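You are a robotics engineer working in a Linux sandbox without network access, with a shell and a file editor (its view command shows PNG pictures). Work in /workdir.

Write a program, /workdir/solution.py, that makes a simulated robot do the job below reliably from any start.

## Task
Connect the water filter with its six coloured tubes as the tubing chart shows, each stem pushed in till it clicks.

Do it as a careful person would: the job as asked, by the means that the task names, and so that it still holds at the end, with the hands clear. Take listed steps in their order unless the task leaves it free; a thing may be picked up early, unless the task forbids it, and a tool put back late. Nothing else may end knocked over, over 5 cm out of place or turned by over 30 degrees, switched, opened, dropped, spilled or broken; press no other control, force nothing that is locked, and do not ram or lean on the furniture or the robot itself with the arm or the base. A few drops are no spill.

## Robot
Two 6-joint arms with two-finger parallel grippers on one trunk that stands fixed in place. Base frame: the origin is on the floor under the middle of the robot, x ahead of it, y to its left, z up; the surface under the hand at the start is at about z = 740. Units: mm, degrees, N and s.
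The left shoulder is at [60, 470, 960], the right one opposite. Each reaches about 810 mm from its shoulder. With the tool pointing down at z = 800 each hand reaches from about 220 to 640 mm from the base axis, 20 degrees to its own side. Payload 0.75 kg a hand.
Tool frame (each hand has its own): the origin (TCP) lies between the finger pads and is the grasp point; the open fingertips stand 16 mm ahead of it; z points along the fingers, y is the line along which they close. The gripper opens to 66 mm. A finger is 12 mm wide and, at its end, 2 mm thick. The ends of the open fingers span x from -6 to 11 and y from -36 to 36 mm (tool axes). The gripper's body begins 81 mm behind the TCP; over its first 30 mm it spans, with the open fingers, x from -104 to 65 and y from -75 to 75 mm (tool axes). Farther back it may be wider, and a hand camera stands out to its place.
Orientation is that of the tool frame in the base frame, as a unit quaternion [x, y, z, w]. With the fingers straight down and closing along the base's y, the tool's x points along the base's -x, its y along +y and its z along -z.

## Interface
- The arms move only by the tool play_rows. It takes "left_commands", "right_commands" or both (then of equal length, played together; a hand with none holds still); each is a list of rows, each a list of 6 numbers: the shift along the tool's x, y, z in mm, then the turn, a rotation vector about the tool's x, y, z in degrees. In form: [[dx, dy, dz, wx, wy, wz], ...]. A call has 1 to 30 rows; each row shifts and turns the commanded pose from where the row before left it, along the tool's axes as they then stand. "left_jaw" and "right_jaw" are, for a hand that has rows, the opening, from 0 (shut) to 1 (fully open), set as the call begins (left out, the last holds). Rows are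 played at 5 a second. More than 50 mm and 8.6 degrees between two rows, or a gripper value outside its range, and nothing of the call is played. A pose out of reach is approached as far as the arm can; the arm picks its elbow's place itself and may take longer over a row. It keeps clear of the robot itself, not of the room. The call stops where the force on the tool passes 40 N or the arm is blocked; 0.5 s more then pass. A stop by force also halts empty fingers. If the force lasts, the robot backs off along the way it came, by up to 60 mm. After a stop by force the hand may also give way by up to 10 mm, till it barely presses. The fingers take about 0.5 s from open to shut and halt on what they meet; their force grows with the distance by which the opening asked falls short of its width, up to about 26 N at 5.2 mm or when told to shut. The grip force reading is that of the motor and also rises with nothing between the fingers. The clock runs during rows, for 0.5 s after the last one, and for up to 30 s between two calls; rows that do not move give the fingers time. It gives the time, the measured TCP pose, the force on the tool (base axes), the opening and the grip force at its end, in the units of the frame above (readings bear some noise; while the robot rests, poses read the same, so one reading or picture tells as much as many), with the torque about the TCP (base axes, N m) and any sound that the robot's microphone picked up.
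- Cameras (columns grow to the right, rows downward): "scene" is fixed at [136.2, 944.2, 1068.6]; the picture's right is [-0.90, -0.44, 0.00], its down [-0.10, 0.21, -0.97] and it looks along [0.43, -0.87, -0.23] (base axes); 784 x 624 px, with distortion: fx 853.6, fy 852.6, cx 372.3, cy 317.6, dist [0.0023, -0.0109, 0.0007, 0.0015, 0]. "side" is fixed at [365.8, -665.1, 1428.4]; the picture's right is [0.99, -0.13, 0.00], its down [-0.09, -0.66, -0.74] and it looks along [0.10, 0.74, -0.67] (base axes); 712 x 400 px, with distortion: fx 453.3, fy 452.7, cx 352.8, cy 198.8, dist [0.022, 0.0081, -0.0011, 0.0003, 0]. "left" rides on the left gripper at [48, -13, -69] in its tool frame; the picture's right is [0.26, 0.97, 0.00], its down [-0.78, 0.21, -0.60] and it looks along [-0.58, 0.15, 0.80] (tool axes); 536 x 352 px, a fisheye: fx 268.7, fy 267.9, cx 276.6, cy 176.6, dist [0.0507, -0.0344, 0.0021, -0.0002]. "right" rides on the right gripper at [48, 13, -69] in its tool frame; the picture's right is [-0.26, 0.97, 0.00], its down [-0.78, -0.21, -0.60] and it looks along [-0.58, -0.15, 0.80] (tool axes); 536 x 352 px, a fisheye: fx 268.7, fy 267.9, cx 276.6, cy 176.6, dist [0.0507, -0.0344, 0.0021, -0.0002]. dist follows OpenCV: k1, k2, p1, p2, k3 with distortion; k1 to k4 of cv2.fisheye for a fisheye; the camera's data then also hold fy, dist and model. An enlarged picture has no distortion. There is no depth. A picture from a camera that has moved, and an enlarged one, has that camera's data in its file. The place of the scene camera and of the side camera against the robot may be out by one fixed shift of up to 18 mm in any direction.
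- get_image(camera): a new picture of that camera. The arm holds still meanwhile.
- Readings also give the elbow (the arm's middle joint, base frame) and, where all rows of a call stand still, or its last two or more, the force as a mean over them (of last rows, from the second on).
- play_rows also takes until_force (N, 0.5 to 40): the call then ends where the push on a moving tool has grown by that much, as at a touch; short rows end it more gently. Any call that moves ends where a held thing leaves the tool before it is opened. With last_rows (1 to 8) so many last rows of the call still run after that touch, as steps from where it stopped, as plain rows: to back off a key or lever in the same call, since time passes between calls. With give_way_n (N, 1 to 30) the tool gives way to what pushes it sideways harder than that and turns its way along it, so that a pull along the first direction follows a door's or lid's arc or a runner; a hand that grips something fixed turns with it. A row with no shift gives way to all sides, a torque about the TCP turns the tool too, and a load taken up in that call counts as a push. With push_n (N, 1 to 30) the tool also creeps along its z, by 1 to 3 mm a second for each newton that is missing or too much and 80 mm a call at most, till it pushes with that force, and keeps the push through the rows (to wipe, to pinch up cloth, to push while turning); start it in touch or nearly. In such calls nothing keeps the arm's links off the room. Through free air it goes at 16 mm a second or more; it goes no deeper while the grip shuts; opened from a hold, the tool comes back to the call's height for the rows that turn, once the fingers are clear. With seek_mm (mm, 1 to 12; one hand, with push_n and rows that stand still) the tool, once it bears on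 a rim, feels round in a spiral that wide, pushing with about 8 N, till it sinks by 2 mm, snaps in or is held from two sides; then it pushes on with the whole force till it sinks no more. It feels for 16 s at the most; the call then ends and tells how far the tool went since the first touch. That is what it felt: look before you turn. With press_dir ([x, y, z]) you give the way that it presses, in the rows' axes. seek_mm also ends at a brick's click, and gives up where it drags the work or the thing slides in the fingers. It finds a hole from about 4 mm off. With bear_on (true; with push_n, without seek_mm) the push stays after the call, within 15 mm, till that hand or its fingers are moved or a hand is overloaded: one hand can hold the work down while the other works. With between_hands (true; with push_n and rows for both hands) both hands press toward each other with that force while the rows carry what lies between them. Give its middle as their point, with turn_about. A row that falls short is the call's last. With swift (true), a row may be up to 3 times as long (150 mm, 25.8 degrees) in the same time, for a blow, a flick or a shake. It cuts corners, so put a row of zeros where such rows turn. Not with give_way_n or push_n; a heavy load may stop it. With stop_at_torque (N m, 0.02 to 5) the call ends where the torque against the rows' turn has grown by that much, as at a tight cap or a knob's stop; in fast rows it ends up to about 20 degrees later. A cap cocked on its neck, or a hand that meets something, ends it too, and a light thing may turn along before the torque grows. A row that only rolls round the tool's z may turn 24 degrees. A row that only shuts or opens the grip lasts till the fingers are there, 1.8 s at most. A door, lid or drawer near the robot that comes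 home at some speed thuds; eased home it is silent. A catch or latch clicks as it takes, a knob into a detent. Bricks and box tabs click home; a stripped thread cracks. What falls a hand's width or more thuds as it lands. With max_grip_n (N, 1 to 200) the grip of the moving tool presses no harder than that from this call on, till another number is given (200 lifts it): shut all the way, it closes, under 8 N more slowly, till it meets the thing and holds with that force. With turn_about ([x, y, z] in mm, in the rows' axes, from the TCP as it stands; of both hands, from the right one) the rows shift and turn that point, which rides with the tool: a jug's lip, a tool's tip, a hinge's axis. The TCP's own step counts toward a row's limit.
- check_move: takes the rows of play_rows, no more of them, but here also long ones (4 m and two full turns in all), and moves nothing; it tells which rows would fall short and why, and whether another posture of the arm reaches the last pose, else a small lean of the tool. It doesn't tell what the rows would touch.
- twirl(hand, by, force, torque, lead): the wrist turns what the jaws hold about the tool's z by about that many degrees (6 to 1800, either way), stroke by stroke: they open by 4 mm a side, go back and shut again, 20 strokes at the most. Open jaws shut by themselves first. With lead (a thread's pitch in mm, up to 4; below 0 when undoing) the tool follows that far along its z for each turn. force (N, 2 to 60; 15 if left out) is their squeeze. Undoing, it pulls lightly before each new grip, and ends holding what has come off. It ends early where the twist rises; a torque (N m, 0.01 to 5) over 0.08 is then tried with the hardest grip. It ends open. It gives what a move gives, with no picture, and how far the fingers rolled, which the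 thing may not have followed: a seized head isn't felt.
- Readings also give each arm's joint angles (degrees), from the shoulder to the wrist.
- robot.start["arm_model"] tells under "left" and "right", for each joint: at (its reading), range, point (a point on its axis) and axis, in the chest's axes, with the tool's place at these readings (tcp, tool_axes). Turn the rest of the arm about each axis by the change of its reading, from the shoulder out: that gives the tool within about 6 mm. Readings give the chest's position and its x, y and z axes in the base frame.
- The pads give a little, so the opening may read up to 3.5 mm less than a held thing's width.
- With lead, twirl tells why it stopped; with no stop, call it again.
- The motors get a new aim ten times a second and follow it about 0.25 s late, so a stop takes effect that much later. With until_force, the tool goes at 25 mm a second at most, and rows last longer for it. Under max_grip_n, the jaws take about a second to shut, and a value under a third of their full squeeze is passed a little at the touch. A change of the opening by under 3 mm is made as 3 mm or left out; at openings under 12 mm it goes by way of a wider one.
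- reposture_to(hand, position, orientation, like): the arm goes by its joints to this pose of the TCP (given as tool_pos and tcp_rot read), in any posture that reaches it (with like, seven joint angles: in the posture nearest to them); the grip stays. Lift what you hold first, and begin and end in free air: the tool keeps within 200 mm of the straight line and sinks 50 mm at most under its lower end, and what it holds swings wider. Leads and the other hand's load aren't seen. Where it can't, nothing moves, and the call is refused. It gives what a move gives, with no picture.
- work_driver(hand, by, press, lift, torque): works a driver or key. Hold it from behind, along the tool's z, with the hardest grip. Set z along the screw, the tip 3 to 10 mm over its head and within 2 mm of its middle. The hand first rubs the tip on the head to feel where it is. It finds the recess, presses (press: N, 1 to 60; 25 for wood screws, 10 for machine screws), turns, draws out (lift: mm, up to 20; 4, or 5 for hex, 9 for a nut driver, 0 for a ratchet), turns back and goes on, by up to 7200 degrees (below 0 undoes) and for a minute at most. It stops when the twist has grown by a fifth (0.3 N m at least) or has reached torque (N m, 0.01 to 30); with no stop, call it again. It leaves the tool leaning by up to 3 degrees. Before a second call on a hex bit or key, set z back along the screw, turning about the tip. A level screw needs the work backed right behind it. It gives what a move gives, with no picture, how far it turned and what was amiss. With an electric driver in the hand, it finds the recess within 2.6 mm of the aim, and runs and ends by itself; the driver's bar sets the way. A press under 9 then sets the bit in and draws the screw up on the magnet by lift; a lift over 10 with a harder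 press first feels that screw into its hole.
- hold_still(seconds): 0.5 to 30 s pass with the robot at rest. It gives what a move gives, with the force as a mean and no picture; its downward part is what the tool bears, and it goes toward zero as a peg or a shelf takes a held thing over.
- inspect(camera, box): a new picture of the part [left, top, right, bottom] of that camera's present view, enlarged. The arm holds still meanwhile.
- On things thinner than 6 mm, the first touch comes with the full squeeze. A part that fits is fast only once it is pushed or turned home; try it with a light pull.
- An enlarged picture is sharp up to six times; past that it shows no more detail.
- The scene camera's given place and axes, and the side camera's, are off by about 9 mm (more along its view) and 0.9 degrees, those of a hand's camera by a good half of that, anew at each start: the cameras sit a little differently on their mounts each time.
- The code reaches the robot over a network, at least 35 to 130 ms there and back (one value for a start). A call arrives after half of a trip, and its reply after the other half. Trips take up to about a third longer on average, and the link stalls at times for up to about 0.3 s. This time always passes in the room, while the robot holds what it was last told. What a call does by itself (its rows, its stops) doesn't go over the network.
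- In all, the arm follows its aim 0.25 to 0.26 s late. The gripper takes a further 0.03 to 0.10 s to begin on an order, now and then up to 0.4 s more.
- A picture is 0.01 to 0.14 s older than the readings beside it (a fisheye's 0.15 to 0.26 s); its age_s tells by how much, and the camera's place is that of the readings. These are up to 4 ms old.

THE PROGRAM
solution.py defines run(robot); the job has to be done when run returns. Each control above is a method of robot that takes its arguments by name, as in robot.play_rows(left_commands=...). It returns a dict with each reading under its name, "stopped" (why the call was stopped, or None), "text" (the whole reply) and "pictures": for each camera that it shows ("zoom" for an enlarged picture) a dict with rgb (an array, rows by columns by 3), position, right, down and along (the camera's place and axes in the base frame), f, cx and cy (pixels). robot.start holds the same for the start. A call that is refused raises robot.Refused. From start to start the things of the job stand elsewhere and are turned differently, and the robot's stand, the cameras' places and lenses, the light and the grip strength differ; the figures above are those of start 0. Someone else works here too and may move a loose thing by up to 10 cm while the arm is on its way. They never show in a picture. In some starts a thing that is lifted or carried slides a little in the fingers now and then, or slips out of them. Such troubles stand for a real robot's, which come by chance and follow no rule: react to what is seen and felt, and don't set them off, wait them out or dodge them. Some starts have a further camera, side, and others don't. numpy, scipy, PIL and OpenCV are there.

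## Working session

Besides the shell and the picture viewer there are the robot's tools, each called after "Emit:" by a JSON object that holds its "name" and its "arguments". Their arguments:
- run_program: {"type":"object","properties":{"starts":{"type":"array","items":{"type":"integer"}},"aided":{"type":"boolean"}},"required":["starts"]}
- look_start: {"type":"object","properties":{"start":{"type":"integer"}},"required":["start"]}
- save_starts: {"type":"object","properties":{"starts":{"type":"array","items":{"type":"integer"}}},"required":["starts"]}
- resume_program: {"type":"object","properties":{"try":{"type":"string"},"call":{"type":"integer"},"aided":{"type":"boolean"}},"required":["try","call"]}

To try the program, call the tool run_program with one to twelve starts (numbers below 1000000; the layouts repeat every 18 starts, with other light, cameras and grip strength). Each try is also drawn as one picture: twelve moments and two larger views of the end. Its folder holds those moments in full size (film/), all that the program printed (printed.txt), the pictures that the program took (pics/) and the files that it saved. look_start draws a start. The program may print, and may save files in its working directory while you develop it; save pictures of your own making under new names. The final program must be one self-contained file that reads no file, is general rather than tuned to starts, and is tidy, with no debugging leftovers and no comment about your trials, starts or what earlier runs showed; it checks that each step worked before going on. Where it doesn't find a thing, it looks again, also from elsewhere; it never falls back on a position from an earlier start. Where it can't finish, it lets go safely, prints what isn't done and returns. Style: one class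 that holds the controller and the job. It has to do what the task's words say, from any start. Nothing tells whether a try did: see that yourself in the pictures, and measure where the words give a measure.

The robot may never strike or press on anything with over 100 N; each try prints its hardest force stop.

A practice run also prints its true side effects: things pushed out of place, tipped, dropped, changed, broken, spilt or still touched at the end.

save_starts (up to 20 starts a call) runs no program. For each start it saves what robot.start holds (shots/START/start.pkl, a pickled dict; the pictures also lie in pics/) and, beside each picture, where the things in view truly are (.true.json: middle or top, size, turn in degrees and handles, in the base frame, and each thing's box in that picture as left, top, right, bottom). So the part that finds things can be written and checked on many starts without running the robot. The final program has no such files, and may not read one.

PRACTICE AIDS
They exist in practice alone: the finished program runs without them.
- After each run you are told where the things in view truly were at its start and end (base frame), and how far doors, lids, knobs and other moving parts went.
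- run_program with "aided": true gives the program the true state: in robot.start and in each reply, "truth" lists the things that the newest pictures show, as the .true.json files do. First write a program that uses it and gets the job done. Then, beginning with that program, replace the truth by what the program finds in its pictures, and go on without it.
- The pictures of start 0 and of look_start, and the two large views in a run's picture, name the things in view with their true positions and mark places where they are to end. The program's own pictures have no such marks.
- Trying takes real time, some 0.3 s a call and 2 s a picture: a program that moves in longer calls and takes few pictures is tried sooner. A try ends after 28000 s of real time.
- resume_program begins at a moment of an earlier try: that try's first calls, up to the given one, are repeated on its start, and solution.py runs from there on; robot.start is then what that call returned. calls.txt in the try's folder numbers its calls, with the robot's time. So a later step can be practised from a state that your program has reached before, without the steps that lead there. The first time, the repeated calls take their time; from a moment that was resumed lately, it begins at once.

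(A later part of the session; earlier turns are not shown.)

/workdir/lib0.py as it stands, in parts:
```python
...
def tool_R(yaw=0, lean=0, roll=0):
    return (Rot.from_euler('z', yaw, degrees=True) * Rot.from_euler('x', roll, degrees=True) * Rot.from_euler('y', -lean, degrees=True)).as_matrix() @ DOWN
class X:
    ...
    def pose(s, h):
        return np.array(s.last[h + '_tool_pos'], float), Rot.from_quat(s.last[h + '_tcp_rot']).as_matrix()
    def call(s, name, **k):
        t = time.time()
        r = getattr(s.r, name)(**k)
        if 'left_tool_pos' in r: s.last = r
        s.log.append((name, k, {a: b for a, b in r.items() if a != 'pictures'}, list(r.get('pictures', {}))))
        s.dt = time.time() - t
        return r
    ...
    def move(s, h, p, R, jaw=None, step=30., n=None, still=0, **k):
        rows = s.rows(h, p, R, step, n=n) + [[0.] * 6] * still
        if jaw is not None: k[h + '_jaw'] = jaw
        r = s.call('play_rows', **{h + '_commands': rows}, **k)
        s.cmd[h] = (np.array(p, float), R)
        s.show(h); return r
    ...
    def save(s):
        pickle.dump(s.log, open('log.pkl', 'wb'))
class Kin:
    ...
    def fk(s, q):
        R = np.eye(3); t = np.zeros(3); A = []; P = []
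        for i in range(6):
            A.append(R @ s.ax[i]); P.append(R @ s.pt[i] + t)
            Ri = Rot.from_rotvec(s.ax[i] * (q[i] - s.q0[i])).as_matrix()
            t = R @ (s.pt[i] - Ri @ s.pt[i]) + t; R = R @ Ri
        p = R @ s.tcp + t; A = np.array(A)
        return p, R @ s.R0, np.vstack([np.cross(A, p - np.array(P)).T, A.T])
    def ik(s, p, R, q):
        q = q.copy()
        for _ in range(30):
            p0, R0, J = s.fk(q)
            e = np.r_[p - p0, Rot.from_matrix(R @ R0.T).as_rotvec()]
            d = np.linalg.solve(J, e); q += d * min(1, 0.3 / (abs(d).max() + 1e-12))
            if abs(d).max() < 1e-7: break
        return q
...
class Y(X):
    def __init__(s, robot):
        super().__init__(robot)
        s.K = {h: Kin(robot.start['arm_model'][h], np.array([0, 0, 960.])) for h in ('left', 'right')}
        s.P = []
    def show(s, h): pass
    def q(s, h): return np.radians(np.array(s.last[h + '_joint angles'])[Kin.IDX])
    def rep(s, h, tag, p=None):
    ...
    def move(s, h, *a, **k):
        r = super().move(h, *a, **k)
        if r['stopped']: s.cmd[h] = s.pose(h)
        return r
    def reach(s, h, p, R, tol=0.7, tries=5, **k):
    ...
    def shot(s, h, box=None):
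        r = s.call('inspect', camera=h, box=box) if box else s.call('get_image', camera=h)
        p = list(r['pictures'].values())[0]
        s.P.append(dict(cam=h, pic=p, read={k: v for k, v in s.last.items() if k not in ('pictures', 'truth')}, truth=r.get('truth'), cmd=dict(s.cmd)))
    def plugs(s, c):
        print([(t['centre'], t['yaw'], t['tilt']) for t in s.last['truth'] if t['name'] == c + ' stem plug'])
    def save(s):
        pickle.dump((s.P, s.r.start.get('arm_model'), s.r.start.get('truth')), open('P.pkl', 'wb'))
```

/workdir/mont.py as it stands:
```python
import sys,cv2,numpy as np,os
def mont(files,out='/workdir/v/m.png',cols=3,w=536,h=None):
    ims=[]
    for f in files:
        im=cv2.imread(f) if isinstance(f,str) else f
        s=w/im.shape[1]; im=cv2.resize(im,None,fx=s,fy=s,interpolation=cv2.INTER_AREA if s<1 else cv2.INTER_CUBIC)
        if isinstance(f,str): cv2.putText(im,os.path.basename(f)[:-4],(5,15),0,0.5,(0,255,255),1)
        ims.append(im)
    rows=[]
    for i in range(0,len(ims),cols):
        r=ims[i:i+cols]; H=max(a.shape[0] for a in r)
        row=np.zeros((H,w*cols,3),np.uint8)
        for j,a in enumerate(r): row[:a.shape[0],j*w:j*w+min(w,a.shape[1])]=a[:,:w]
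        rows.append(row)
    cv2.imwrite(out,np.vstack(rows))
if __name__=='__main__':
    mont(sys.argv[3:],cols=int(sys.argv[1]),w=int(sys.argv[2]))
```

```bash
cd /workdir; cut -c1-170 runs/006*/printed.txt | head -70; python3 mont.py 4 480 runs/006*/pics/*zoom.png
```

```text
1  reach [0.16 0.31 2.74] e [ 0.1 -0.9 -0.3  0.6  0.5 -0.3] F [2.6, 1.7, 4.5] tau [-0.4 -2.7 -2.  -0.2 -0.4  0. ] w 36.0 0.2  
2  reach [-0.34  0.01  0.44] e [-0.2 -0.9 -0.3  0.8  0.6 -0.5] F [1.0, 1.7, 4.4] tau [ 0.2 -2.5 -1.6 -0.  -0.2  0. ] w 36.0 0.1  
4  reach [0.06 0.61 1.94] e [-0.1 -0.9 -0.4  0.6  0.4 -0.8] F [0.4, 0.6, 4.0] tau [ 0.  -2.1 -1.1 -0.   0.1  0. ] w 36.0 0.0  
5  reach [-0.34 -0.19 -0.86] e [-0.2 -0.8 -0.4  0.7  0.6 -0.5] F [1.7, 1.5, 3.8] tau [-0.1 -2.3 -1.6 -0.1 -0.3  0. ] w 36.0 0.0  
6  reach [ 0.36 -0.39 -1.66] e [-0.1 -0.6 -0.3  0.6  0.3 -0.2] F [4.0, 2.2, 3.2] tau [-0.8 -2.4 -2.1 -0.3 -0.6  0.1] w 36.0 0.1  
7  reach [-0.24 -0.49 -2.26] e [-0.2 -0.5 -0.3  0.4  0.1  0. ] F [3.9, 3.5, 2.4] tau [-0.2 -2.3 -2.4 -0.1 -1.   0.1] w 36.0 0.0  
8  reach [-1.74 -1.39 -2.56] e [-0.  -0.4  0.5  0.2 -0.2  0.3] F [-7.5, -8.9, 1.8] tau [-0.6  1.   3.1  0.1  1.9  0.1] w 36.0 0.1  
10 shut [-1.54 -0.89 -0.46] e [-0.  -0.4  0.5  0.2 -0.3  0.1] F [-1.8, -2.9, 0.5] tau [-0.5  0.6  1.2 -0.1  0.8  0.1] w 13.9 26.4  
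[([467.0, -9.0, 747.0], -86.0, 90), ([472.0, -73.0, 748.0], -84.0, 90)]
12  reach [-4.04 -0.09 -3.56] e [ 0.1  1.6  0.6  0.4 -0.2 -0.1] F [1.1, 1.2, -6.9] tau [ 0.1  3.3  1.2  0.1 -0.5  0. ] w 13.8 26.2  
13  reach [-1.34 -0.69 -0.66] e [ 0.2  1.7  0.6  0.6  0.1 -0.2] F [0.2, 0.2, -7.1] tau [0.  3.8 1.9 0.2 0.  0. ] w 13.8 26.5  
14  reach [1.56 0.31 2.04] e [ 0.1  1.7  0.2  0.4  0.4 -0.3] F [3.7, 5.7, -5.2] tau [ 0.8  2.2 -0.2  0.3 -0.9  0. ] w 13.8 26.0  
15  reach [ 0.86  0.31 -0.06] e [ 0.1  1.6  0.1  0.3 -0.  -0.1] F [14.4, 15.3, -5.6] tau [ 0.5  0.1 -4.7 -0.2 -3.7 -0.1] w 13.8 26.0  
16  reach [-0.54 -0.89 -0.26] e [ 0.   1.5  0.2  0.3 -0.2  0.1] F [3.1, 3.4, -4.9] tau [ 0.2  1.7 -0.3  0.  -1.1  0. ] w 13.8 26.1  
[([467.0, -7.0, 748.0], -86.0, 90), ([473.0, -73.0, 788.0], -85.0, 90)]
18  reach [0.16 0.61 2.04] e [-0.  -0.8 -0.3  0.5  0.4 -0.5] F [-1.7, -1.8, 3.5] tau [-0.1 -1.2  0.1 -0.1  0.7 -0. ] w 13.8 26.4  
19  reach [-0.14  0.81 -0.26] e [-0.1 -0.8 -0.2  0.8  0.1 -0.6] F [-4.8, -5.6, 2.8] tau [-0.3 -0.3  1.4  0.   1.2  0. ] w 13.8 26.1  
20  reach [-0.24  0.81 -0.56] e [-0.1 -0.8 -0.3  1.  -0.  -0.8] F [-0.2, -0.7, 2.2] tau [-0.2 -1.1 -0.4 -0.   0.1  0. ] w 13.8 26.2  
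21  reach [ 0.16 -0.59 -0.86] e [-0.1 -0.7 -0.3  0.6  0.1 -0.6] F [-1.5, -2.8, 1.8] tau [-0.5 -0.7  0.2 -0.1  0.3 -0. ] w 13.8 26.0  
22  reach [-1.14 -0.29 -2.06] e [ 0.1 -0.5 -0.2  0.1  0.1 -0.1] F [2.9, 3.5, 2.4] tau [ 0.3 -2.  -2.  -0.1 -0.7 -0.1] w 13.8 25.9  
[([467.0, -9.0, 747.0], -86.0, 90), ([472.0, -72.0, 747.0], -84.0, 90)]
24  reach [-0.93  0.61 -2.76] e [-0.1  1.7 -0.4  0.5  0.3 -0.4] F [12.1, 13.7, -5.4] tau [ 0.6  0.4 -4.2 -0.2 -3.   0. ] w 36.8 0.2  
25  reach [-1.13 -0.39 -1.56] e [-0.1  1.9 -0.3  0.7  0.4 -0.6] F [5.7, 6.2, -6.3] tau [ 0.2  2.  -1.   0.1 -1.5  0. ] w 36.8 0.1  
26  reach [-0.43  0.91  1.74] e [-0.   1.5 -0.1  0.8 -0.1 -0.5] F [9.0, 11.6, -5.2] tau [ 1.   1.  -2.9  0.  -2.3  0. ] w 36.8 0.2  
27  reach [-0.23 -1.99  0.64] e [-0.  -0.8  0.4  0.2  0.1  0.2] F [-9.3, -11.7, 3.0] tau [-1.   0.4  3.8  0.2  2.5  0. ] w 36.8 0.0  
28  reach [-0.83  0.91  0.14] e [ 0.  -0.9  0.5  0.5  0.1 -0.2] F [-5.7, -6.8, 3.2] tau [-0.6 -0.2  2.2  0.   1.9  0. ] w 36.8 0.1  
30  reach [1.47 1.01 4.04] e [-0.1 -1.1 -0.1  0.5  0.1 -0.2] F [2.8, 1.7, 4.1] tau [-0.5 -2.7 -2.1 -0.3 -0.4  0. ] w 36.8 0.1  
31  reach [-0.83  0.21 -2.06] e [-0.1 -0.9 -0.   0.5 -0.  -0.2] F [-3.1, -3.8, 4.0] tau [-0.3 -1.5  0.3  0.   0.5  0.1] w 36.8 0.0  
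32  reach [-0.03 -0.59 -1.26] e [ 0.1  1.6 -0.1  0.5  0.1 -0.4] F [10.6, 12.5, -6.3] tau [ 0.7  0.5 -3.8 -0.1 -2.6  0. ] w 36.8 0.0  
33  reach [ 0.57 -0.69  0.24] e [ 0.1  1.5 -0.1  0.5  0.1 -0.3] F [8.5, 11.1, -7.0] tau [ 1.1  1.4 -2.7 -0.1 -2.2 -0.1] w 36.8 0.1  
34  reach [-0.93  0.11  0.44] e [-0.2  1.4 -0.   0.6  0.2 -0.3] F [3.2, 3.1, -5.7] tau [ 0.1  2.  -0.2  0.  -0.9  0. ] w 36.8 0.1  
36 shut [-0.63  0.41  3.24] e [-0.1  1.3 -0.   0.2  0.2  0.2] F [5.5, 4.4, -0.1] tau [-0.5 -1.2 -2.3 -0.3 -1.1  0. ] w 13.7 25.8  
[([467.0, -9.0, 747.0], -85.0, 90), ([472.0, -72.0, 748.0], -86.0, 90)]
38  reach [-3.23 -1.29 -4.46] e [ 0.   1.8  0.2  0.6  0.  -0.1] F [-0.2, 0.3, -7.7] tau [ 0.3  4.   2.   0.3 -0.  -0. ] w 13.7 25.6  
39  reach [ 0.67 -0.49  0.04] e [-0.   1.8  0.3  0.3  0.3  0. ] F [3.6, 4.5, -7.1] tau [ 0.3  3.3  0.6  0.2 -0.5  0. ] w 13.7 26.0  
40  reach [0.97 0.21 0.84] e [-0.   1.8  0.1  0.1  0.2 -0.1] F [4.3, 5.5, -5.9] tau [ 0.5  2.4 -0.3  0.1 -0.9 -0.1] w 13.7 26.1  
41  reach [0.37 0.71 1.34] e [-0.   1.7  0.1  0.2  0.1 -0.1] F [6.5, 7.4, -5.2] tau [ 0.4  1.5 -1.5 -0.1 -1.5 -0. ] w 13.7 26.2  
42  reach [0.67 1.21 1.84] e [-0.   1.4  0.   0.3 -0.2 -0.2] F [8.4, 10.6, -5.7] tau [ 0.9  1.3 -2.5 -0.  -2.1 -0. ] w 13.7 26.2  
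[([467.0, -7.0, 748.0], -87.0, 90), ([473.0, -71.0, 787.0], -86.0, 90)]
44  reach [0.87 0.71 3.84] e [-0.  -1.2  0.2  0.4  0.1 -0.2] F [1.9, -0.5, 5.3] tau [-1.1 -2.8 -1.6 -0.4  0.1  0. ] w 13.7 26.5  
45  reach [-0.03  0.01  0.54] e [-0.2 -1.3  0.3  0.5 -0.  -0.1] F [-7.6, -10.2, 4.2] tau [-1.  -0.1  2.9  0.   2.  -0. ] w 13.7 26.2  
[([467.0, -9.0, 747.0], -87.0, 90), ([473.0, -72.0, 747.0], -85.0, 90)]
47  reach [-0.31  0.31 -0.79] e [-0.1  1.5 -0.2  0.7  0.3 -0.3] F [10.2, 12.7, -6.3] tau [ 0.8  1.2 -3.4 -0.2 -2.4  0.1] w 36.7 0.1  
48  reach [ 0.39  0.01 -0.29] e [-0.1  1.6 -0.2  0.3  0.1 -0.2] F [10.2, 13.1, -6.1] tau [ 1.1  1.1 -3.5 -0.3 -2.4  0. ] w 36.7 0.0  
50  reach [-1.61 -1.09  0.61] e [-0.  -0.9  0.6  0.4  0.2  0.1] F [-6.8, -8.4, 5.6] tau [-0.9 -0.7  2.5  0.3  2.   0. ] w 36.7 0.0  
51  reach [-0.21  1.11 -0.19] e [ 0.  -0.9  0.3  0.9  0.3 -0.4] F [-7.7, -8.6, 5.2] tau [-0.5 -0.4  2.8  0.3  2.   0. ] w 36.7 0.1  
52  reach [1.09 0.61 0.01] e [ 0.1 -0.8 -0.4  0.3  0.2  0.1] F [1.9, 3.5, 3.1] tau [ 0.4 -2.3 -2.1 -0.2 -0.5  0.1] w 36.7 0.1  
53  reach [-0.71  0.31 -1.29] e [ 0.1 -0.7 -0.3 -0.2 -0.1  0.3] F [2.4, 2.5, 3.4] tau [-0.1 -2.4 -2.1 -0.4 -0.4  0. ] w 36.7 0.0  
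54  reach [-0.71  0.31 -1.39] e [ 0.1 -0.6 -0.2 -0.1 -0.3  0.3] F [5.5, 7.1, 3.3] tau [ 0.5 -3.4 -4.  -0.6 -1.2  0. ] w 36.4 0.0  
56 shut [ 0.09 -3.89  0.41] e [-0.2 -0.6 -0.1  0.3  0.4 -0.6] F [-2.0, -4.4, 5.8] tau [-0.9 -2.4 -0.2 -0.3  0.6 -0. ] w 13.7 26.0  
[([467.0, -9.0, 747.0], -87.0, 90), ([473.0, -77.0, 747.0], -87.0, 90)]
58  reach [-0.51 -1.49 -1.89] e [-0.1  1.5  0.1 -0.2 -0.2  0.6] F [8.1, 10.4, -7.5] tau [ 1.1  1.8 -2.4 -0.2 -2.3 -0. ] w 13.7 25.7  
59  reach [-1.61 -1.69 -2.19] e [-0.1  1.6  0.4  0.2  0.1  0. ] F [3.7, 5.4, -5.8] tau [ 0.5  2.4 -0.2  0.1 -0.7 -0. ] w 13.7 26.2  
60  reach [-1.71 -0.49 -1.59] e [-0.1  1.7  0.4  0.8  0.4 -0.8] F [1.8, 1.7, -6.3] tau [-0.2  3.4  1.4  0.2  0.1 -0. ] w 13.7 25.7  
61  reach [0.59 0.41 1.11] e [-0.1  1.6  0.3  0.6  0.4 -0.5] F [0.6, -0.6, -5.9] tau [-0.6  3.5  2.1  0.3  0.5  0. ] w 13.7 25.7  
62  reach [-0.01  1.71  0.91] e [-0.1  1.5  0.3  0.1  0.2 -0.1] F [4.1, 7.4, -6.0] tau [ 1.2  2.2 -0.8  0.1 -1.1 -0.1] w 13.7 26.3  
[([467.0, -7.0, 748.0], -87.0, 90), ([473.0, -71.0, 788.0], -87.0, 90)]
64  reach [-1.81 -1.49 -0.29] e [ 0.  -0.9  0.2  1.1  0.5 -0.7] F [-7.6, -9.8, 5.2] tau [-1.1 -0.2  3.2  0.4  2.2  0.1] w 13.7 25.6  
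65  reach [ 0.69  0.91 -0.49] e [-0.  -0.7  0.1  0.8  0.4 -0.7] F [-6.8, -9.5, 3.9] tau [-1.1  0.1  3.   0.3  1.8  0. ] w 13.7 25.6  
66  reach [ 0.09  0.81 -1.09] e [ 0.   1.6 -0.3  0.7  0.1 -0.4] F [7.3, 11.5, -7.5] tau [ 1.6  1.6 -2.5 -0.2 -2.  -0. ] w 13.7 26.1  
67  reach [ 0.09 -0.29 -0.49] e [ 0.   1.6 -0.   0.1 -0.5  0.6] F [8.5, 11.0, -8.7] tau [ 1.1  1.8 -2.7 -0.  -2.4  0.1] w 13.7 26.1  
[([468.0, -9.0, 747.0], -87.0, 90), ([472.0, -76.0, 747.0], -87.0, 90)]
```

View /workdir/v/m.png

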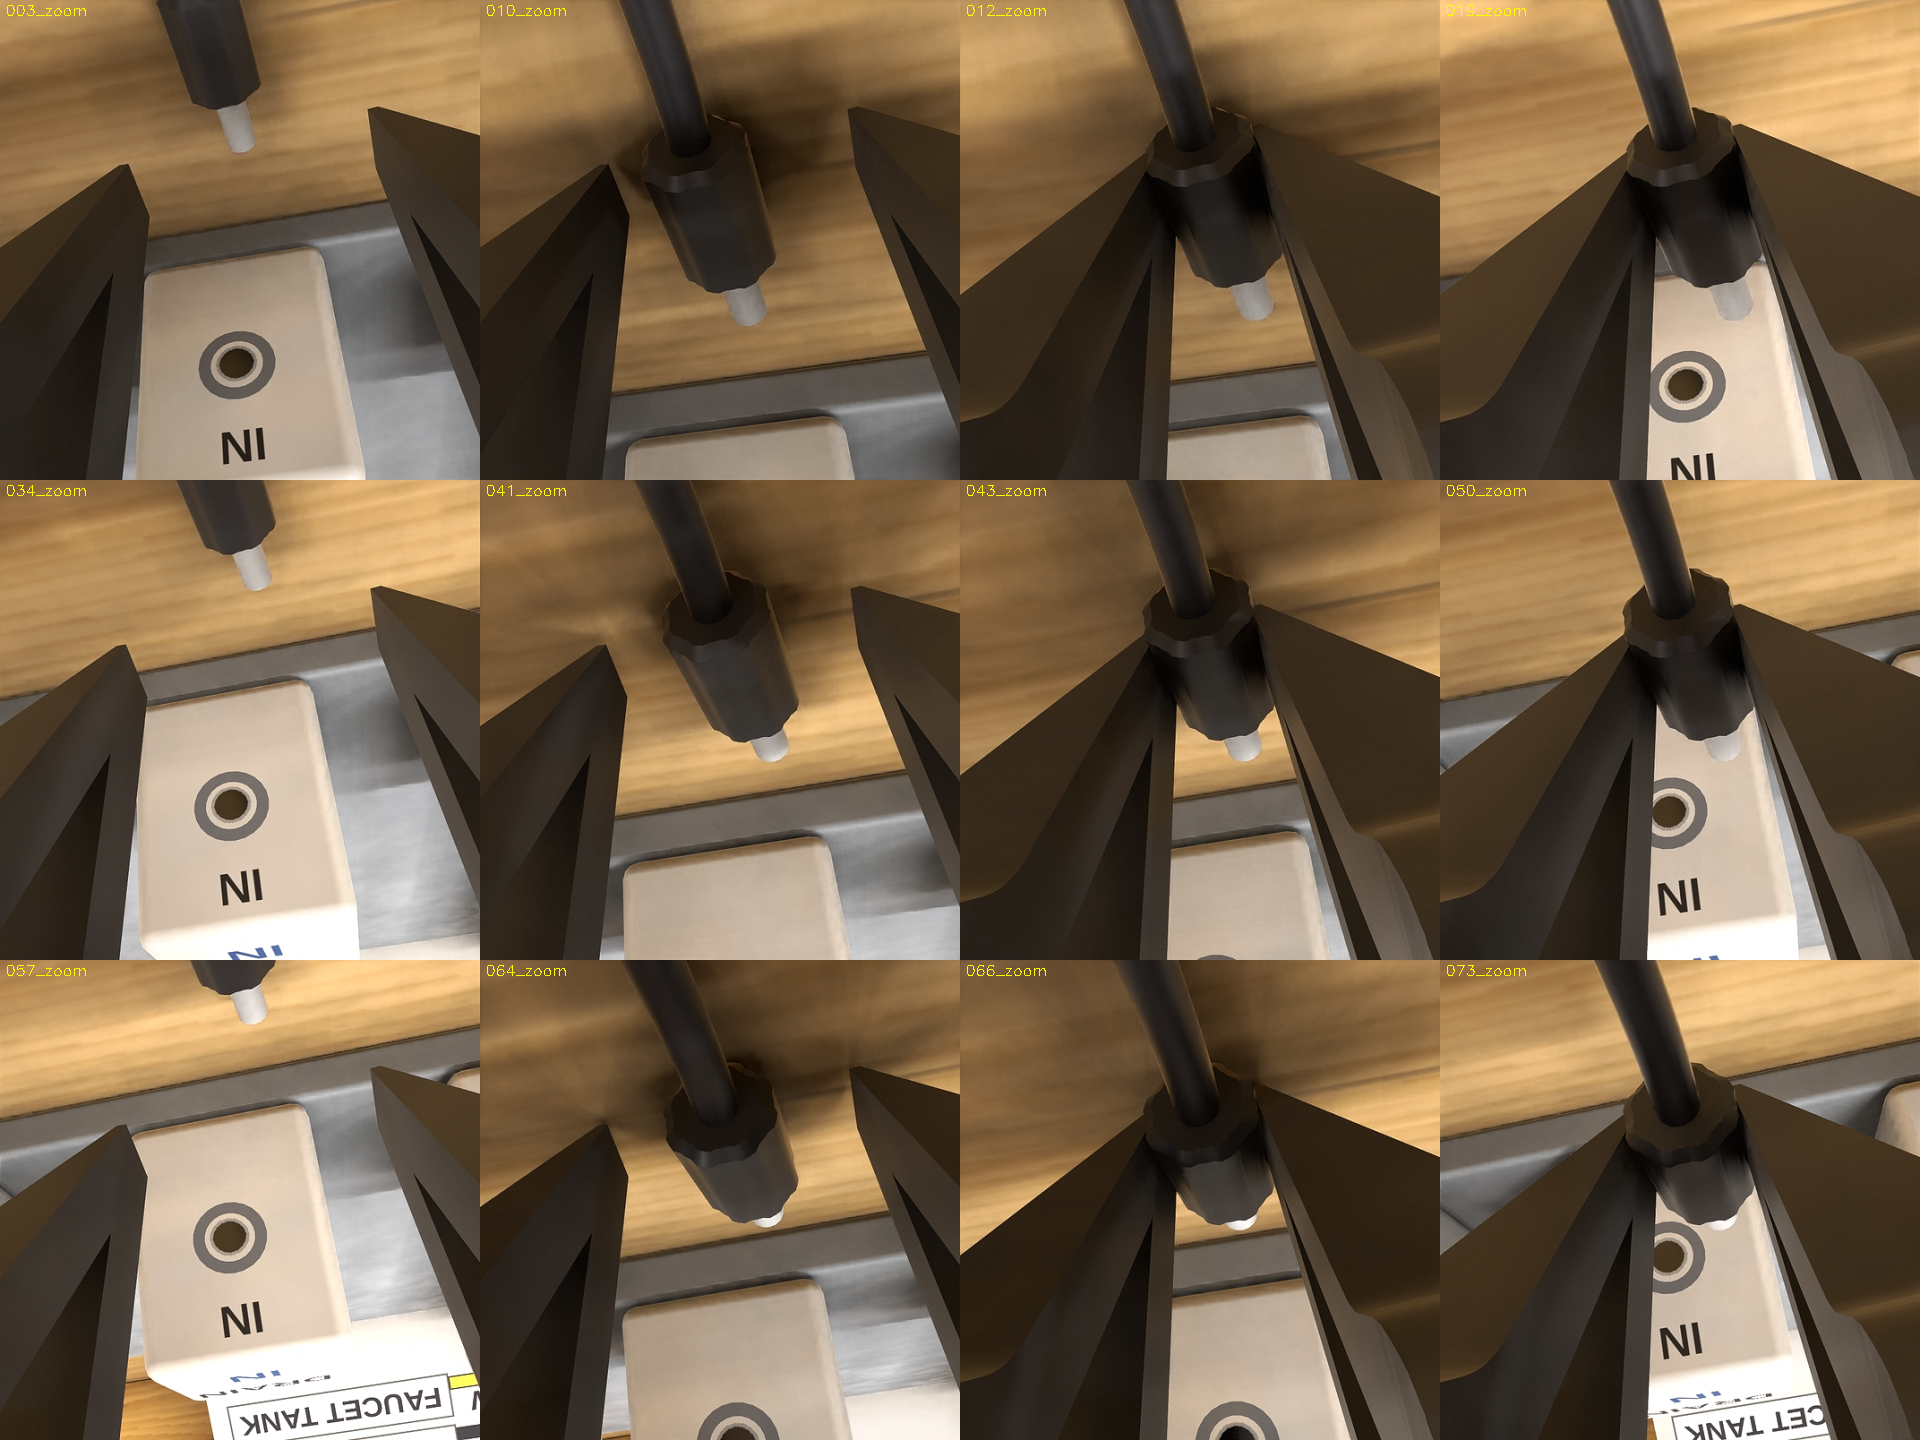

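```bash
cd /workdir; cat >> lib0.py <<'EOF'
import builtins
_f = []
def print(*a, **k):
    if not _f: _f.append(open('dbg.txt', 'w'))
    builtins.print(*a, file=_f[0], flush=True, **k)
EOF
cat lib0.py > solution.py; cat >> solution.py <<'EOF'
def run(robot):
    x = Y(robot); h = 'right'
    E = Rot.from_rotvec([0.5, 1.0, -3.5], degrees=True).as_matrix()
    B = [230, 130, 350, 250]
    lean = 20
    rep = x.rep; x.rep = lambda *a: None
    R = tool_R(4, lean) @ E.T
    g = np.array([465, -77.5, 747.5]) - tool_R(4, lean)[:, 2] * 9 + [0.5, 1, 2.5]
    x.reach(h, g + [0, 0, 45], R, jaw=0.55, tries=2)
    x.reach(h, g + [0, 0, 2], R, tries=2)
    x.move(h, *x.cmd[h], jaw=0, n=4); rep(h, 'shut'); x.shot(h, B); x.plugs('black')
    x.reach(h, g + [0, 0, 50], R, tries=1)
    R = tool_R(0, lean) @ E.T
    for dy, dz in [(0, 0), (2, 0), (-2, 0), (0, 2), (0, -2), (3.5, 0), (-3.5, 0), (0, 3.5), (0, -3.5)]:
        t = np.array([495, -85.8 + dy, 798.3 + dz])
        x.reach(h, t + [-15, 0, 4], R, tries=1)
        x.reach(h, t + [-4, 0, 0], R, tries=3); rep(h, f'== {dy} {dz}', t - [0, dy, dz]); x.shot(h, B); x.plugs('black')
        for i in range(3):
            x.move(h, x.cmd[h][0] + [4, 0, 0], x.cmd[h][1], n=2, still=1); rep(h, '  push', t - [0, dy, dz])
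        x.shot(h, B); x.plugs('black')
        x.move(h, x.cmd[h][0] + [-22, 0, 0], x.cmd[h][1], n=3)
    x.save()
EOF
```

```text
(no output)
```

Emit:
{"name": "run_program", "arguments": {"starts": [0], "aided": true}}

```text
start 0: the program ran to its end; ended at 89 s after 93 calls; force stops 0; side effects: ro black b is still touched; picture: runs/007_start0/film.png
truly, at the start (base frame, mm): red tube middle [316.0, 342.0, 746.0]; red stem plug middle [403.0, 299.0, 748.0], turned -134.0 degrees; red stem plug middle [390.0, 277.0, 748.0], turned -114.0 degrees; white tube middle [353.0, 393.0, 744.0]; white stem plug middle [422.0, 472.0, 747.0], turned -61.0 degrees; white stem plug middle [457.0, 405.0, 747.0], turned -64.0 degrees; green tube middle [376.0, 125.0, 744.0]; green stem plug middle [475.0, 94.0, 747.0], turned -127.0 degrees; green stem plug middle [434.0, 39.0, 747.0], turned -127.0 degrees; blue tube middle [318.0, 249.0, 744.0]; blue stem plug middle [436.0, 248.0, 747.0], turned -107.0 degrees; blue stem plug middle [416.0, 183.0, 747.0], turned -107.0 degrees; black tube middle [372.0, -50.0, 744.0]; black stem plug middle [467.0, -9.0, 747.0], turned -86.0 degrees; black stem plug middle [472.0, -77.0, 747.0], turned -86.0 degrees; yellow tube middle [370.0, -295.0, 752.0]
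truly, at the end (base frame, mm): red tube middle [316.0, 342.0, 746.0]; red stem plug middle [403.0, 299.0, 748.0], turned -134.0 degrees; red stem plug middle [390.0, 277.0, 748.0], turned -114.0 degrees; white tube middle [353.0, 393.0, 744.0]; white stem plug middle [422.0, 472.0, 747.0], turned -61.0 degrees; white stem plug middle [457.0, 405.0, 747.0], turned -64.0 degrees; green tube middle [376.0, 125.0, 744.0]; green stem plug middle [475.0, 94.0, 747.0], turned -127.0 degrees; green stem plug middle [434.0, 39.0, 747.0], turned -127.0 degrees; blue tube middle [318.0, 249.0, 744.0]; blue stem plug middle [436.0, 248.0, 747.0], turned -107.0 degrees; blue stem plug middle [416.0, 183.0, 747.0], turned -107.0 degrees; black tube middle [396.0, -51.0, 750.0]; black stem plug middle [493.0, -4.0, 747.0], turned -83.0 degrees; black stem plug middle [490.0, -85.0, 783.0], turned -90.0 degrees; yellow tube middle [370.0, -295.0, 752.0]
```

```bash
cd /workdir; sed 's/tau \[[^]]*\]//; s/^\[([^)]*), //' runs/007*/dbg.txt; python3 mont.py 6 300 $(ls runs/007*/pics/*zoom.png | tail -18)
```

```text
5 shut [462.6 -76.6 760.1] e [-0.1 -1.   0.   0.5 -0.2 -0.3] F [-2.0, -2.8, 4.9]  w 13.7 26.0  
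([471.0, -75.0, 747.0], -86.0, 90)]
11 == 0 0 [-2.8  0.8  0.5] e [-0.   1.6 -0.7  0.5  0.5 -0.6] F [9.0, 9.5, -3.9]  w 13.7 25.5  
([501.0, -85.0, 786.0], -90.0, 90)]
13   push [-2.5  0.3  1.3] e [ 0.2  1.   0.2  0.7  0.4 -0.4] F [0.5, 3.1, -3.8]  w 13.7 25.8  
14   push [-2.5  0.4  1.4] e [ 0.5  0.4  1.2  0.7 -0.   0.2] F [-15.8, -14.1, -4.4]  w 13.7 25.9  
15   push [-2.3  0.6  1.6] e [0.6 0.1 1.7 1.1 0.2 0.5] F [-22.4, -17.4, -3.0]  w 13.7 25.8  
([501.0, -85.0, 787.0], -90.0, 89)]
21 == 2 0 [-3.6  3.2  0.1] e [-0.  -0.8  0.4  0.6  0.1 -0.2] F [-10.7, -12.5, 2.3]  w 13.7 25.9  
([500.0, -82.0, 786.0], -90.0, 90)]
23   push [-2.7  5.1 -0.2] e [ 0.3 -0.7  0.3  0.6  0.3 -0. ] F [-15.2, -12.5, 2.3]  w 13.7 26.0  
24   push [-2.5  6.8 -1.3] e [ 0.6 -0.7  0.5  0.8  0.5  0.2] F [-18.1, -15.3, 3.9]  w 13.7 25.9  
25   push [-2.   9.2 -3.4] e [ 1.  -0.5  0.3  1.3  0.9  0.2] F [-23.2, -17.7, 4.3]  w 13.7 26.4  
([501.0, -76.0, 782.0], -90.0, 89)]
31 == -2 0 [-3.9 -1.2 -0.1] e [-0.2 -0.9  0.8  0.7 -0.4 -0.5] F [-11.8, -12.1, 3.0]  w 13.7 26.1  
([500.0, -87.0, 785.0], -90.0, 90)]
33   push [-1.2  0.3  0. ] e [ 0.2 -0.9  0.6  0.6 -0.3 -0.3] F [-12.0, -12.0, 2.3]  w 13.7 26.0  
34   push [ 1.8  0.7 -0.3] e [ 0.2 -0.9  0.7  0.8 -0.2 -0.3] F [-13.9, -12.8, 2.7]  w 13.7 25.9  
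35   push [ 4.5  0.5 -0.4] e [ 0.3 -1.1  1.   0.7 -0.3 -0.2] F [-15.4, -12.5, 2.7]  w 13.7 26.3  
([508.0, -85.0, 785.0], -90.0, 89)]
40 == 0 2 [-3.7  0.4  1.8] e [-0.3 -0.7  0.5  0.6 -0.2 -0.5] F [-2.5, -2.9, 3.3]  w 13.8 26.1  
([500.0, -85.0, 788.0], -89.0, 96)]
42   push [-3.1  2.1  2.3] e [ 0.1 -1.   0.9  0.5 -0.4 -0.1] F [-14.4, -13.4, 2.6]  w 13.7 26.2  
43   push [-2.8  3.9  1. ] e [ 0.4 -1.   1.1  0.7 -0.3  0.1] F [-17.6, -14.7, 3.9]  w 13.7 26.0  
44   push [-2.4  5.7  0.1] e [ 0.8 -1.1  1.3  1.1 -0.1  0.2] F [-22.2, -15.7, 4.1]  w 13.7 26.0  
([501.0, -79.0, 787.0], -90.0, 95)]
49 == 0 -2 [-4.1 -0.1 -2.5] e [-0.3 -0.8  0.4  0.7 -0.  -0.4] F [-10.7, -11.3, 2.9]  w 13.7 26.1  
([500.0, -85.0, 784.0], -90.0, 96)]
51   push [-2.4  2.1 -2.5] e [ 0.  -0.8  0.5  0.7 -0.  -0.3] F [-12.8, -11.6, 2.7]  w 13.7 25.7  
52   push [-1.6  1.7 -3.6] e [ 0.3 -0.9  0.8  0.8  0.3  0.1] F [-18.5, -17.3, 4.0]  w 13.7 26.1  
53   push [-1.3  2.2 -4.3] e [ 0.6 -1.1  1.   1.   0.7  0.3] F [-24.7, -19.9, 6.7]  w 13.8 26.2  
([502.0, -84.0, 783.0], -91.0, 97)]
59 == 3.5 0 [-3.8  3.8 -0.2] e [-0.3 -0.7 -0.3  1.1  0.3 -0.7] F [2.4, 3.0, 2.8]  w 13.7 26.4  
([499.0, -82.0, 787.0], -90.0, 102)]
61   push [-2.9  3.6 -2.1] e [ 0.1 -0.9  0.4  0.5 -0.1  0. ] F [-10.7, -12.4, 1.9]  w 13.7 25.8  
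62   push [-2.2  5.5 -2.9] e [ 0.4 -0.9  0.4  1.   0.2  0. ] F [-17.6, -14.6, 3.5]  w 13.7 26.0  
63   push [-2.   7.  -4.4] e [ 0.7 -0.8  0.7  1.2  0.4  0.1] F [-20.7, -15.7, 4.4]  w 13.7 26.1  
([501.0, -79.0, 783.0], -90.0, 102)]
68 == -3.5 0 [-4.2 -3.6  0.2] e [-0.2 -0.7  0.   0.8  0.3 -0.4] F [-10.8, -12.2, 2.3]  w 13.7 26.2  
([499.0, -89.0, 788.0], -90.0, 102)]
70   push [-2.5 -1.8  0.1] e [ 0.1 -0.6 -0.   0.7  0.5 -0.1] F [-14.2, -13.1, 3.1]  w 13.7 25.8  
71   push [-2.1 -0.1 -1.4] e [ 0.5 -0.7  0.4  0.9  0.3  0. ] F [-17.3, -11.6, 4.0]  w 13.7 25.9  
72   push [-1.6  0.9 -3.7] e [ 0.8 -0.6  0.6  1.   0.4  0.1] F [-20.1, -14.6, 3.7]  w 13.7 26.2  
([502.0, -84.0, 784.0], -90.0, 102)]
77 == 0 3.5 [-3.8 -0.1  3.4] e [ 0.1 -0.7 -0.   0.5  0.3 -0.3] F [-11.2, -11.8, 2.1]  w 13.7 25.9  
([500.0, -86.0, 791.0], -90.0, 103)]
79   push [-2.3  0.6  2.7] e [ 0.3 -0.7  0.1  0.5  0.4  0.1] F [-15.4, -13.2, 1.5]  w 13.7 26.0  
80   push [-2.1  2.1  1.2] e [ 0.7 -0.7  0.3  0.8  0.6  0.2] F [-20.0, -13.8, 4.3]  w 13.7 26.1  
81   push [-1.7  3.5  0.6] e [ 1.  -0.8  0.6  1.   0.9  0.4] F [-23.8, -17.3, 6.2]  w 13.7 26.3  
([501.0, -82.0, 788.0], -91.0, 103)]
87 == 0 -3.5 [-2.5  0.7 -4.1] e [-0.3  1.8 -0.7  0.6  0.5 -0.3] F [11.5, 12.3, -5.1]  w 13.7 25.9  
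([501.0, -85.0, 784.0], -90.0, 106)]
89   push [-2.3  1.5 -2.8] e [0.  1.1 0.2 0.5 0.1 0.1] F [-5.4, -4.0, -5.4]  w 13.7 25.9  
90   push [-1.8  3.5  0.1] e [0.3 0.6 0.6 0.9 0.4 0.2] F [-14.0, -10.0, -1.8]  w 13.7 26.0  
91   push [-1.7  6.1  3. ] e [0.8 0.  0.9 1.3 0.5 0.3] F [-20.9, -16.2, 0.6]  w 13.7 25.9  
([501.0, -80.0, 791.0], -90.0, 105)]
```

View /workdir/v/m.png

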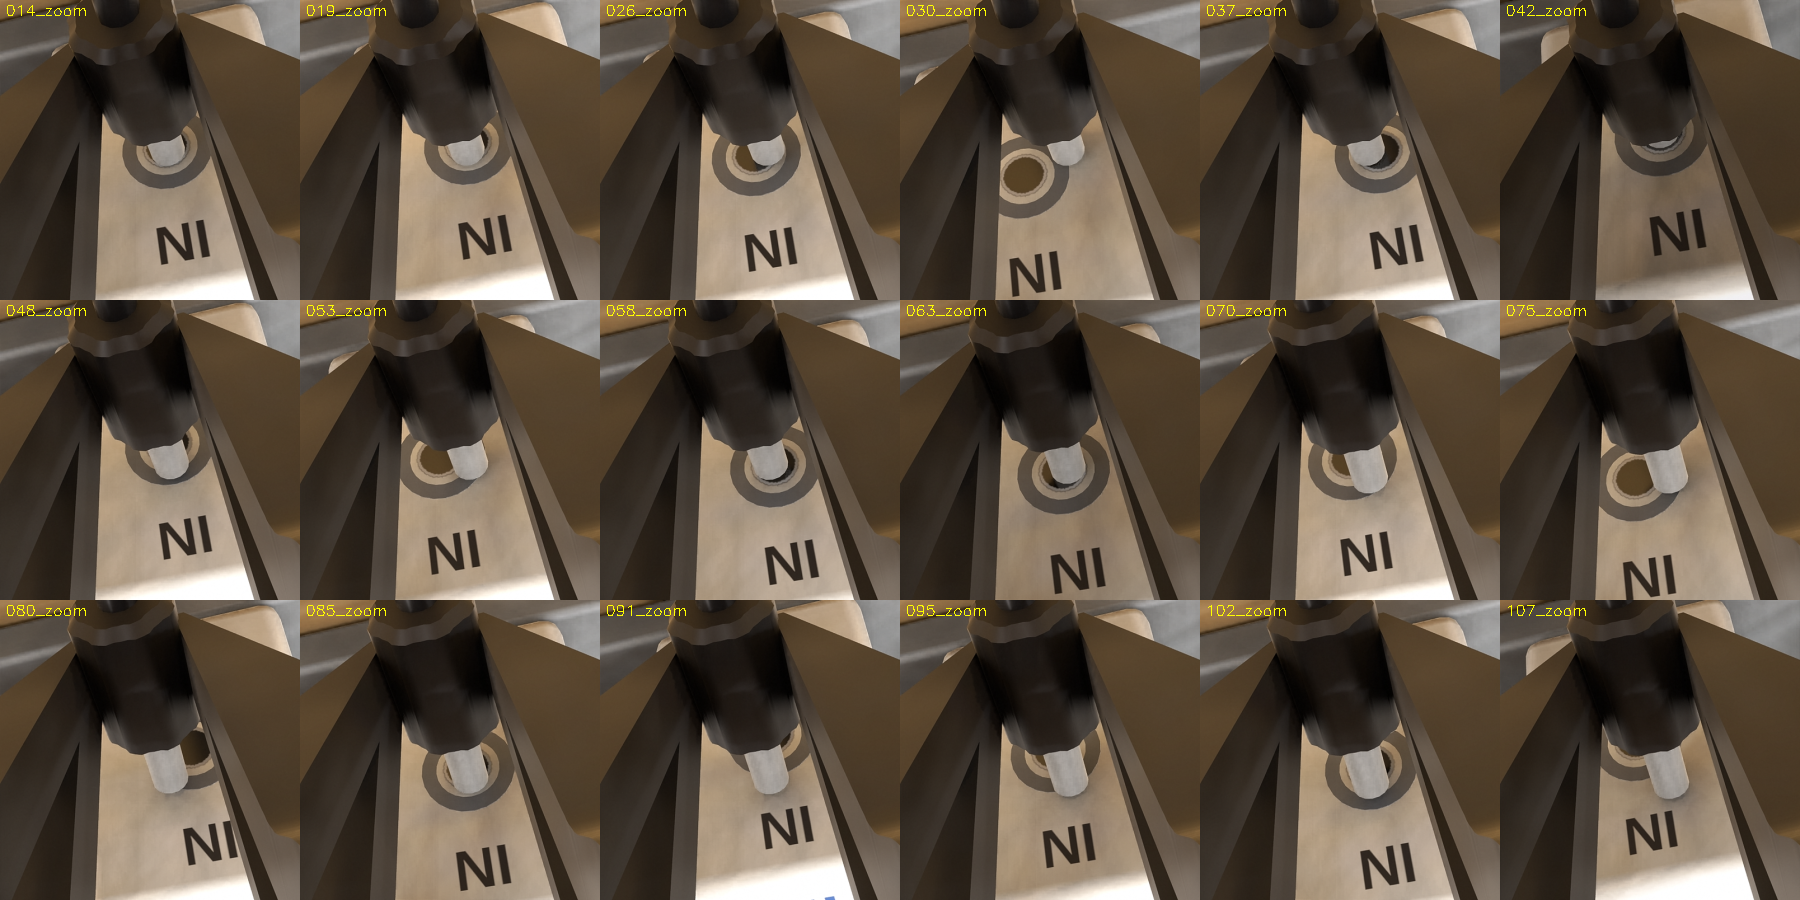

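```bash
cd /workdir; sed -n 33,38p runs/007_start0/calls.txt; cat lib0.py > solution.py; cat >> solution.py <<'EOF'
def run(robot):
    P, am, tr = pickle.load(open('/workdir/runs/007_start0/P.pkl', 'rb'))
    print(robot.start.keys())
    robot.start['arm_model'] = am
    x = Y(robot); h = 'right'; x.cmd = dict(P[6]['cmd']); B = [230, 130, 350, 250]
    D = []
    def rec(tag):
        r = x.last; x.rep(h, tag)
        D.append((tag, x.cmd[h], x.pose(h), r[h + '_joint angles'], r[h + '_force'], r[h + '_torque'], r['t']))
    for i in range(14):
        r = x.move(h, x.cmd[h][0] + [3, 0, 0], x.cmd[h][1], n=2, still=1); rec('push'); x.plugs('black')
        if 'click' in r['text']: print(r['text'], r.keys()); break
        if r['stopped']: break
    x.shot(h, B)
    x.cmd0 = x.pose(h); rng = np.random.default_rng(0)
    x.rep = lambda *a: None
    for i in range(40):
        x.move(h, x.cmd0[0] + rng.uniform(-1, 1, 3) * [3, 5, 6] + [3, 0, 0], Rot.from_rotvec(rng.uniform(-1, 1, 3), degrees=True).as_matrix() @ x.cmd0[1], n=2, still=1); rec('rnd')
    x.plugs('black')
    pickle.dump((D, am), open('D.pkl', 'wb')); x.save()
EOF
```

```text
33 33.1 s play_rows
34 34.4 s play_rows
35 35.6 s play_rows
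36 35.7 s inspect
37 36.9 s play_rows
38 38.0 s play_rows
```

Emit:
{"name": "resume_program", "arguments": {"try": "007_start0", "call": 35, "aided": true}}

```text
start 0: the program ran to its end; ended at 92 s after 47 calls; force stops 2, the hardest at 40 N; side effects: ro black b is still touched; picture: runs/008_start0/film.png
truly, at the start (base frame, mm): red tube middle [316.0, 342.0, 746.0]; red stem plug middle [403.0, 299.0, 748.0], turned -134.0 degrees; red stem plug middle [390.0, 277.0, 748.0], turned -114.0 degrees; white tube middle [353.0, 393.0, 744.0]; white stem plug middle [422.0, 472.0, 747.0], turned -61.0 degrees; white stem plug middle [457.0, 405.0, 747.0], turned -64.0 degrees; green tube middle [376.0, 125.0, 744.0]; green stem plug middle [475.0, 94.0, 747.0], turned -127.0 degrees; green stem plug middle [434.0, 39.0, 747.0], turned -127.0 degrees; blue tube middle [318.0, 249.0, 744.0]; blue stem plug middle [436.0, 248.0, 747.0], turned -107.0 degrees; blue stem plug middle [416.0, 183.0, 747.0], turned -107.0 degrees; black tube middle [372.0, -50.0, 744.0]; black stem plug middle [467.0, -9.0, 747.0], turned -86.0 degrees; black stem plug middle [472.0, -77.0, 747.0], turned -86.0 degrees; yellow tube middle [370.0, -295.0, 752.0]
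truly, at the end (base frame, mm): red tube middle [316.0, 342.0, 746.0]; red stem plug middle [403.0, 299.0, 748.0], turned -134.0 degrees; red stem plug middle [390.0, 277.0, 748.0], turned -114.0 degrees; white tube middle [353.0, 393.0, 744.0]; white stem plug middle [422.0, 472.0, 747.0], turned -61.0 degrees; white stem plug middle [457.0, 405.0, 747.0], turned -64.0 degrees; green tube middle [376.0, 125.0, 744.0]; green stem plug middle [475.0, 94.0, 747.0], turned -127.0 degrees; green stem plug middle [434.0, 39.0, 747.0], turned -127.0 degrees; blue tube middle [318.0, 249.0, 744.0]; blue stem plug middle [436.0, 248.0, 747.0], turned -107.0 degrees; blue stem plug middle [416.0, 183.0, 747.0], turned -107.0 degrees; black tube middle [411.0, -56.0, 757.0]; black stem plug middle [495.0, 11.0, 748.0], turned -73.0 degrees; black stem plug middle [517.0, -85.0, 785.0], turned -90.0 degrees; yellow tube middle [370.0, -295.0, 752.0]
```

```bash
cd /workdir; grep -v "^left\|^chest" runs/008*/dbg.txt | sed 's/^\[([^)]*), //' | cut -c1-330
```

```text
dict_keys(['stopped', 'text', 't', 'left_tool_pos', 'left_tcp_rot', 'left_force', 'left_torque', 'left_gripper_width', 'left_gripper_force', 'left_joint angles', 'left_elbow', 'right_tool_pos', 'right_tcp_rot', 'right_force', 'right_torque', 'right_gripper_width', 'right_gripper_force', 'right_joint angles', 'right_elbow', "righ
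1 push [502.2 -85.2 798. ] e [ 0.3 -1.   1.   0.9 -0.1 -0.2] F [-17.2, -13.5, 3.7] tau [ 0.7  1.1  5.5  0.6  3.7 -0. ] w 13.7 26.4  
([511.0, -85.0, 785.0], -90.0, 89)]
2 push [503.7 -84.9 797.9] e [ 0.4 -1.1  0.9  0.9  0.2  0. ] F [-19.7, -15.7, 5.3] tau [0.6 0.6 5.9 0.8 4.2 0.1] w 13.7 25.9  
([512.0, -85.0, 785.0], -90.0, 89)]
3 push [505.6 -84.7 798. ] e [ 0.6 -1.1  1.   0.7  0.3  0.4] F [-22.0, -17.0, 6.5] tau [0.9 0.4 6.3 0.8 4.6 0.1] w 13.7 25.7  
([514.0, -85.0, 785.0], -90.0, 89)]
4 push [508.8 -84.7 797.9] e [ 0.6 -0.9  0.7  0.8  0.7  0.3] F [-23.7, -19.2, 6.6] tau [0.5 0.7 7.  0.7 5.2 0. ] w 13.7 26.4  ['snap']
([517.0, -85.0, 785.0], -90.0, 89)]
5 push [509.  -84.5 797.7] e [ 0.7 -1.2  1.2  0.8  0.7  0.4] F [-27.1, -21.5, 8.0] tau [0.8 0.6 7.8 0.8 5.9 0. ] w 13.7 26.1  
([517.0, -85.0, 785.0], -91.0, 90)]
6 push [509.1 -84.5 797.4] e [ 0. -0.  0. -0. -0. -0.] F [1.8, 1.9, 3.6] tau [ 0.2 -2.8 -2.3 -0.2 -1.   0. ] w 13.7 26.3 stopped in row 3 (right hand): the force on the tool passed its limit at 40 N (the readings are from after the stop); the commanded pose is now the measured one 
([517.0, -85.0, 785.0], -91.0, 90)]
([517.0, -85.0, 785.0], -90.0, 91)]
```

```bash
cd /workdir; cat > an4.py <<'EOF'
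from lib0 import *
from builtins import print
import sys
D,am=pickle.load(open('runs/008_start0/D.pkl','rb'))
K=Kin(am['right'],np.array([0,0,960.]))
E=[];W=[];TA=[];TB=[];Q=[]
for tag,c,m,qj,F,T,t in D:
    qr=np.radians(np.array(qj)[K.IDX]); qc=K.ik(*c,qr); p,R,J=K.fk(qr)
    E.append(np.degrees(qr-qc)); W.append(np.r_[F,T]); Q.append(np.degrees(qr))
    TA.append(J[:3].T@np.array(F)/1000+J[3:].T@np.array(T))
E=np.array(E);W=np.array(W);TA=np.array(TA)
print(E.std(0), Q[-1]); print(J[:3]/1000); print(J[3:])
for name,Y in (('wrench',W),('tau',TA)):
    A=np.c_[E,np.ones(len(E))]; co=np.linalg.lstsq(A,Y,rcond=None)[0]; print(name); print(co.T); print('res',(A@co-Y).std(0))
# wrist-centre version
pw=K.pt[4]; Jw=J[:3,:3].copy()
wc=p-R[:,2]*200
Jw=np.array([J[:3,i]+np.cross(J[3:,i],wc-p) for i in range(3)]).T/1000
Y=W[:,:3]@Jw; co=np.linalg.lstsq(A,Y,rcond=None)[0]; print('wc');print(co.T,(A@co-Y).std(0))
EOF
python3 an4.py
```

```text
[0.26 0.52 0.63 0.29 0.65 0.34] [ 45.1  50.1  63.8 -16.8  53.4  56.8]
[[-0.38 -0.12 -0.22 -0.12 -0.11  0.  ]
 [ 0.45 -0.12 -0.22  0.1  -0.16 -0.  ]
 [ 0.   -0.59 -0.32 -0.04 -0.04  0.  ]]
[[ 0.   -0.71 -0.71  0.65 -0.76  0.33]
 [ 0.    0.71  0.71  0.65  0.59  0.  ]
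 [ 1.    0.    0.   -0.41 -0.26 -0.94]]
wrench
[[ -5.36   5.22 -14.75  -2.71  -4.53  -0.15   7.42]
 [ -1.33   4.36 -15.48  -1.12  -3.57   0.01   8.5 ]
 [ -0.62  -5.79  -3.84  -1.8    4.16   0.11   4.62]
 [ -0.04  -0.05   0.07   0.24  -0.22   0.13  -0.23]
 [ -0.23   0.04  -0.21   0.01   0.03  -0.06   0.29]
 [  0.13   0.06   0.13  -0.03  -0.07  -0.12  -0.12]]
res [3.84 4.23 1.8  0.16 0.16 0.06]
tau
[[ 1.62 -0.01 -1.14  0.54  0.07 -0.06  0.84]
 [ 1.01  2.37  5.55  1.34 -1.34 -0.18 -4.19]
 [ 1.58 -0.19  7.6   1.32  0.61 -0.12 -4.61]
 [ 0.34 -0.02  0.35  0.5  -0.07  0.1  -0.23]
 [ 0.67 -1.01  4.09  0.35  1.13 -0.09 -1.99]
 [-0.13 -0.07 -0.1   0.1  -0.01  0.16  0.03]]
res [0.45 1.68 2.03 0.15 0.98 0.03]
wc
[[ 1.55 -0.34 -0.26  0.61  0.37  0.06  0.41]
 [ 0.22  3.31  1.54  0.91 -2.4  -0.06 -2.22]
 [ 0.74  0.76  3.65  0.82 -0.45 -0.02 -2.63]] [0.28 0.88 1.09]
```

```bash
cd /workdir; cat lib0.py > solution.py; cat >> solution.py <<'EOF'
def run(robot):
    P, am, tr = pickle.load(open('/workdir/runs/007_start0/P.pkl', 'rb'))
    robot.start['arm_model'] = am
    x = Y(robot); h = 'right'; x.cmd = dict(P[3]['cmd']); B = [230, 130, 350, 250]
    x.rep(h, 'start'); x.plugs('black')
    d = x.cmd[h][1].T @ np.array([1., 0, 0])
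    r = x.call('play_rows', right_commands=[[0] * 6] * 10, push_n=20, press_dir=list(d), seek_mm=4)
    print(r['text']); x.rep(h, 'seek'); x.plugs('black'); x.shot(h, B)
    x.save()
EOF
```

```text
(no output)
```

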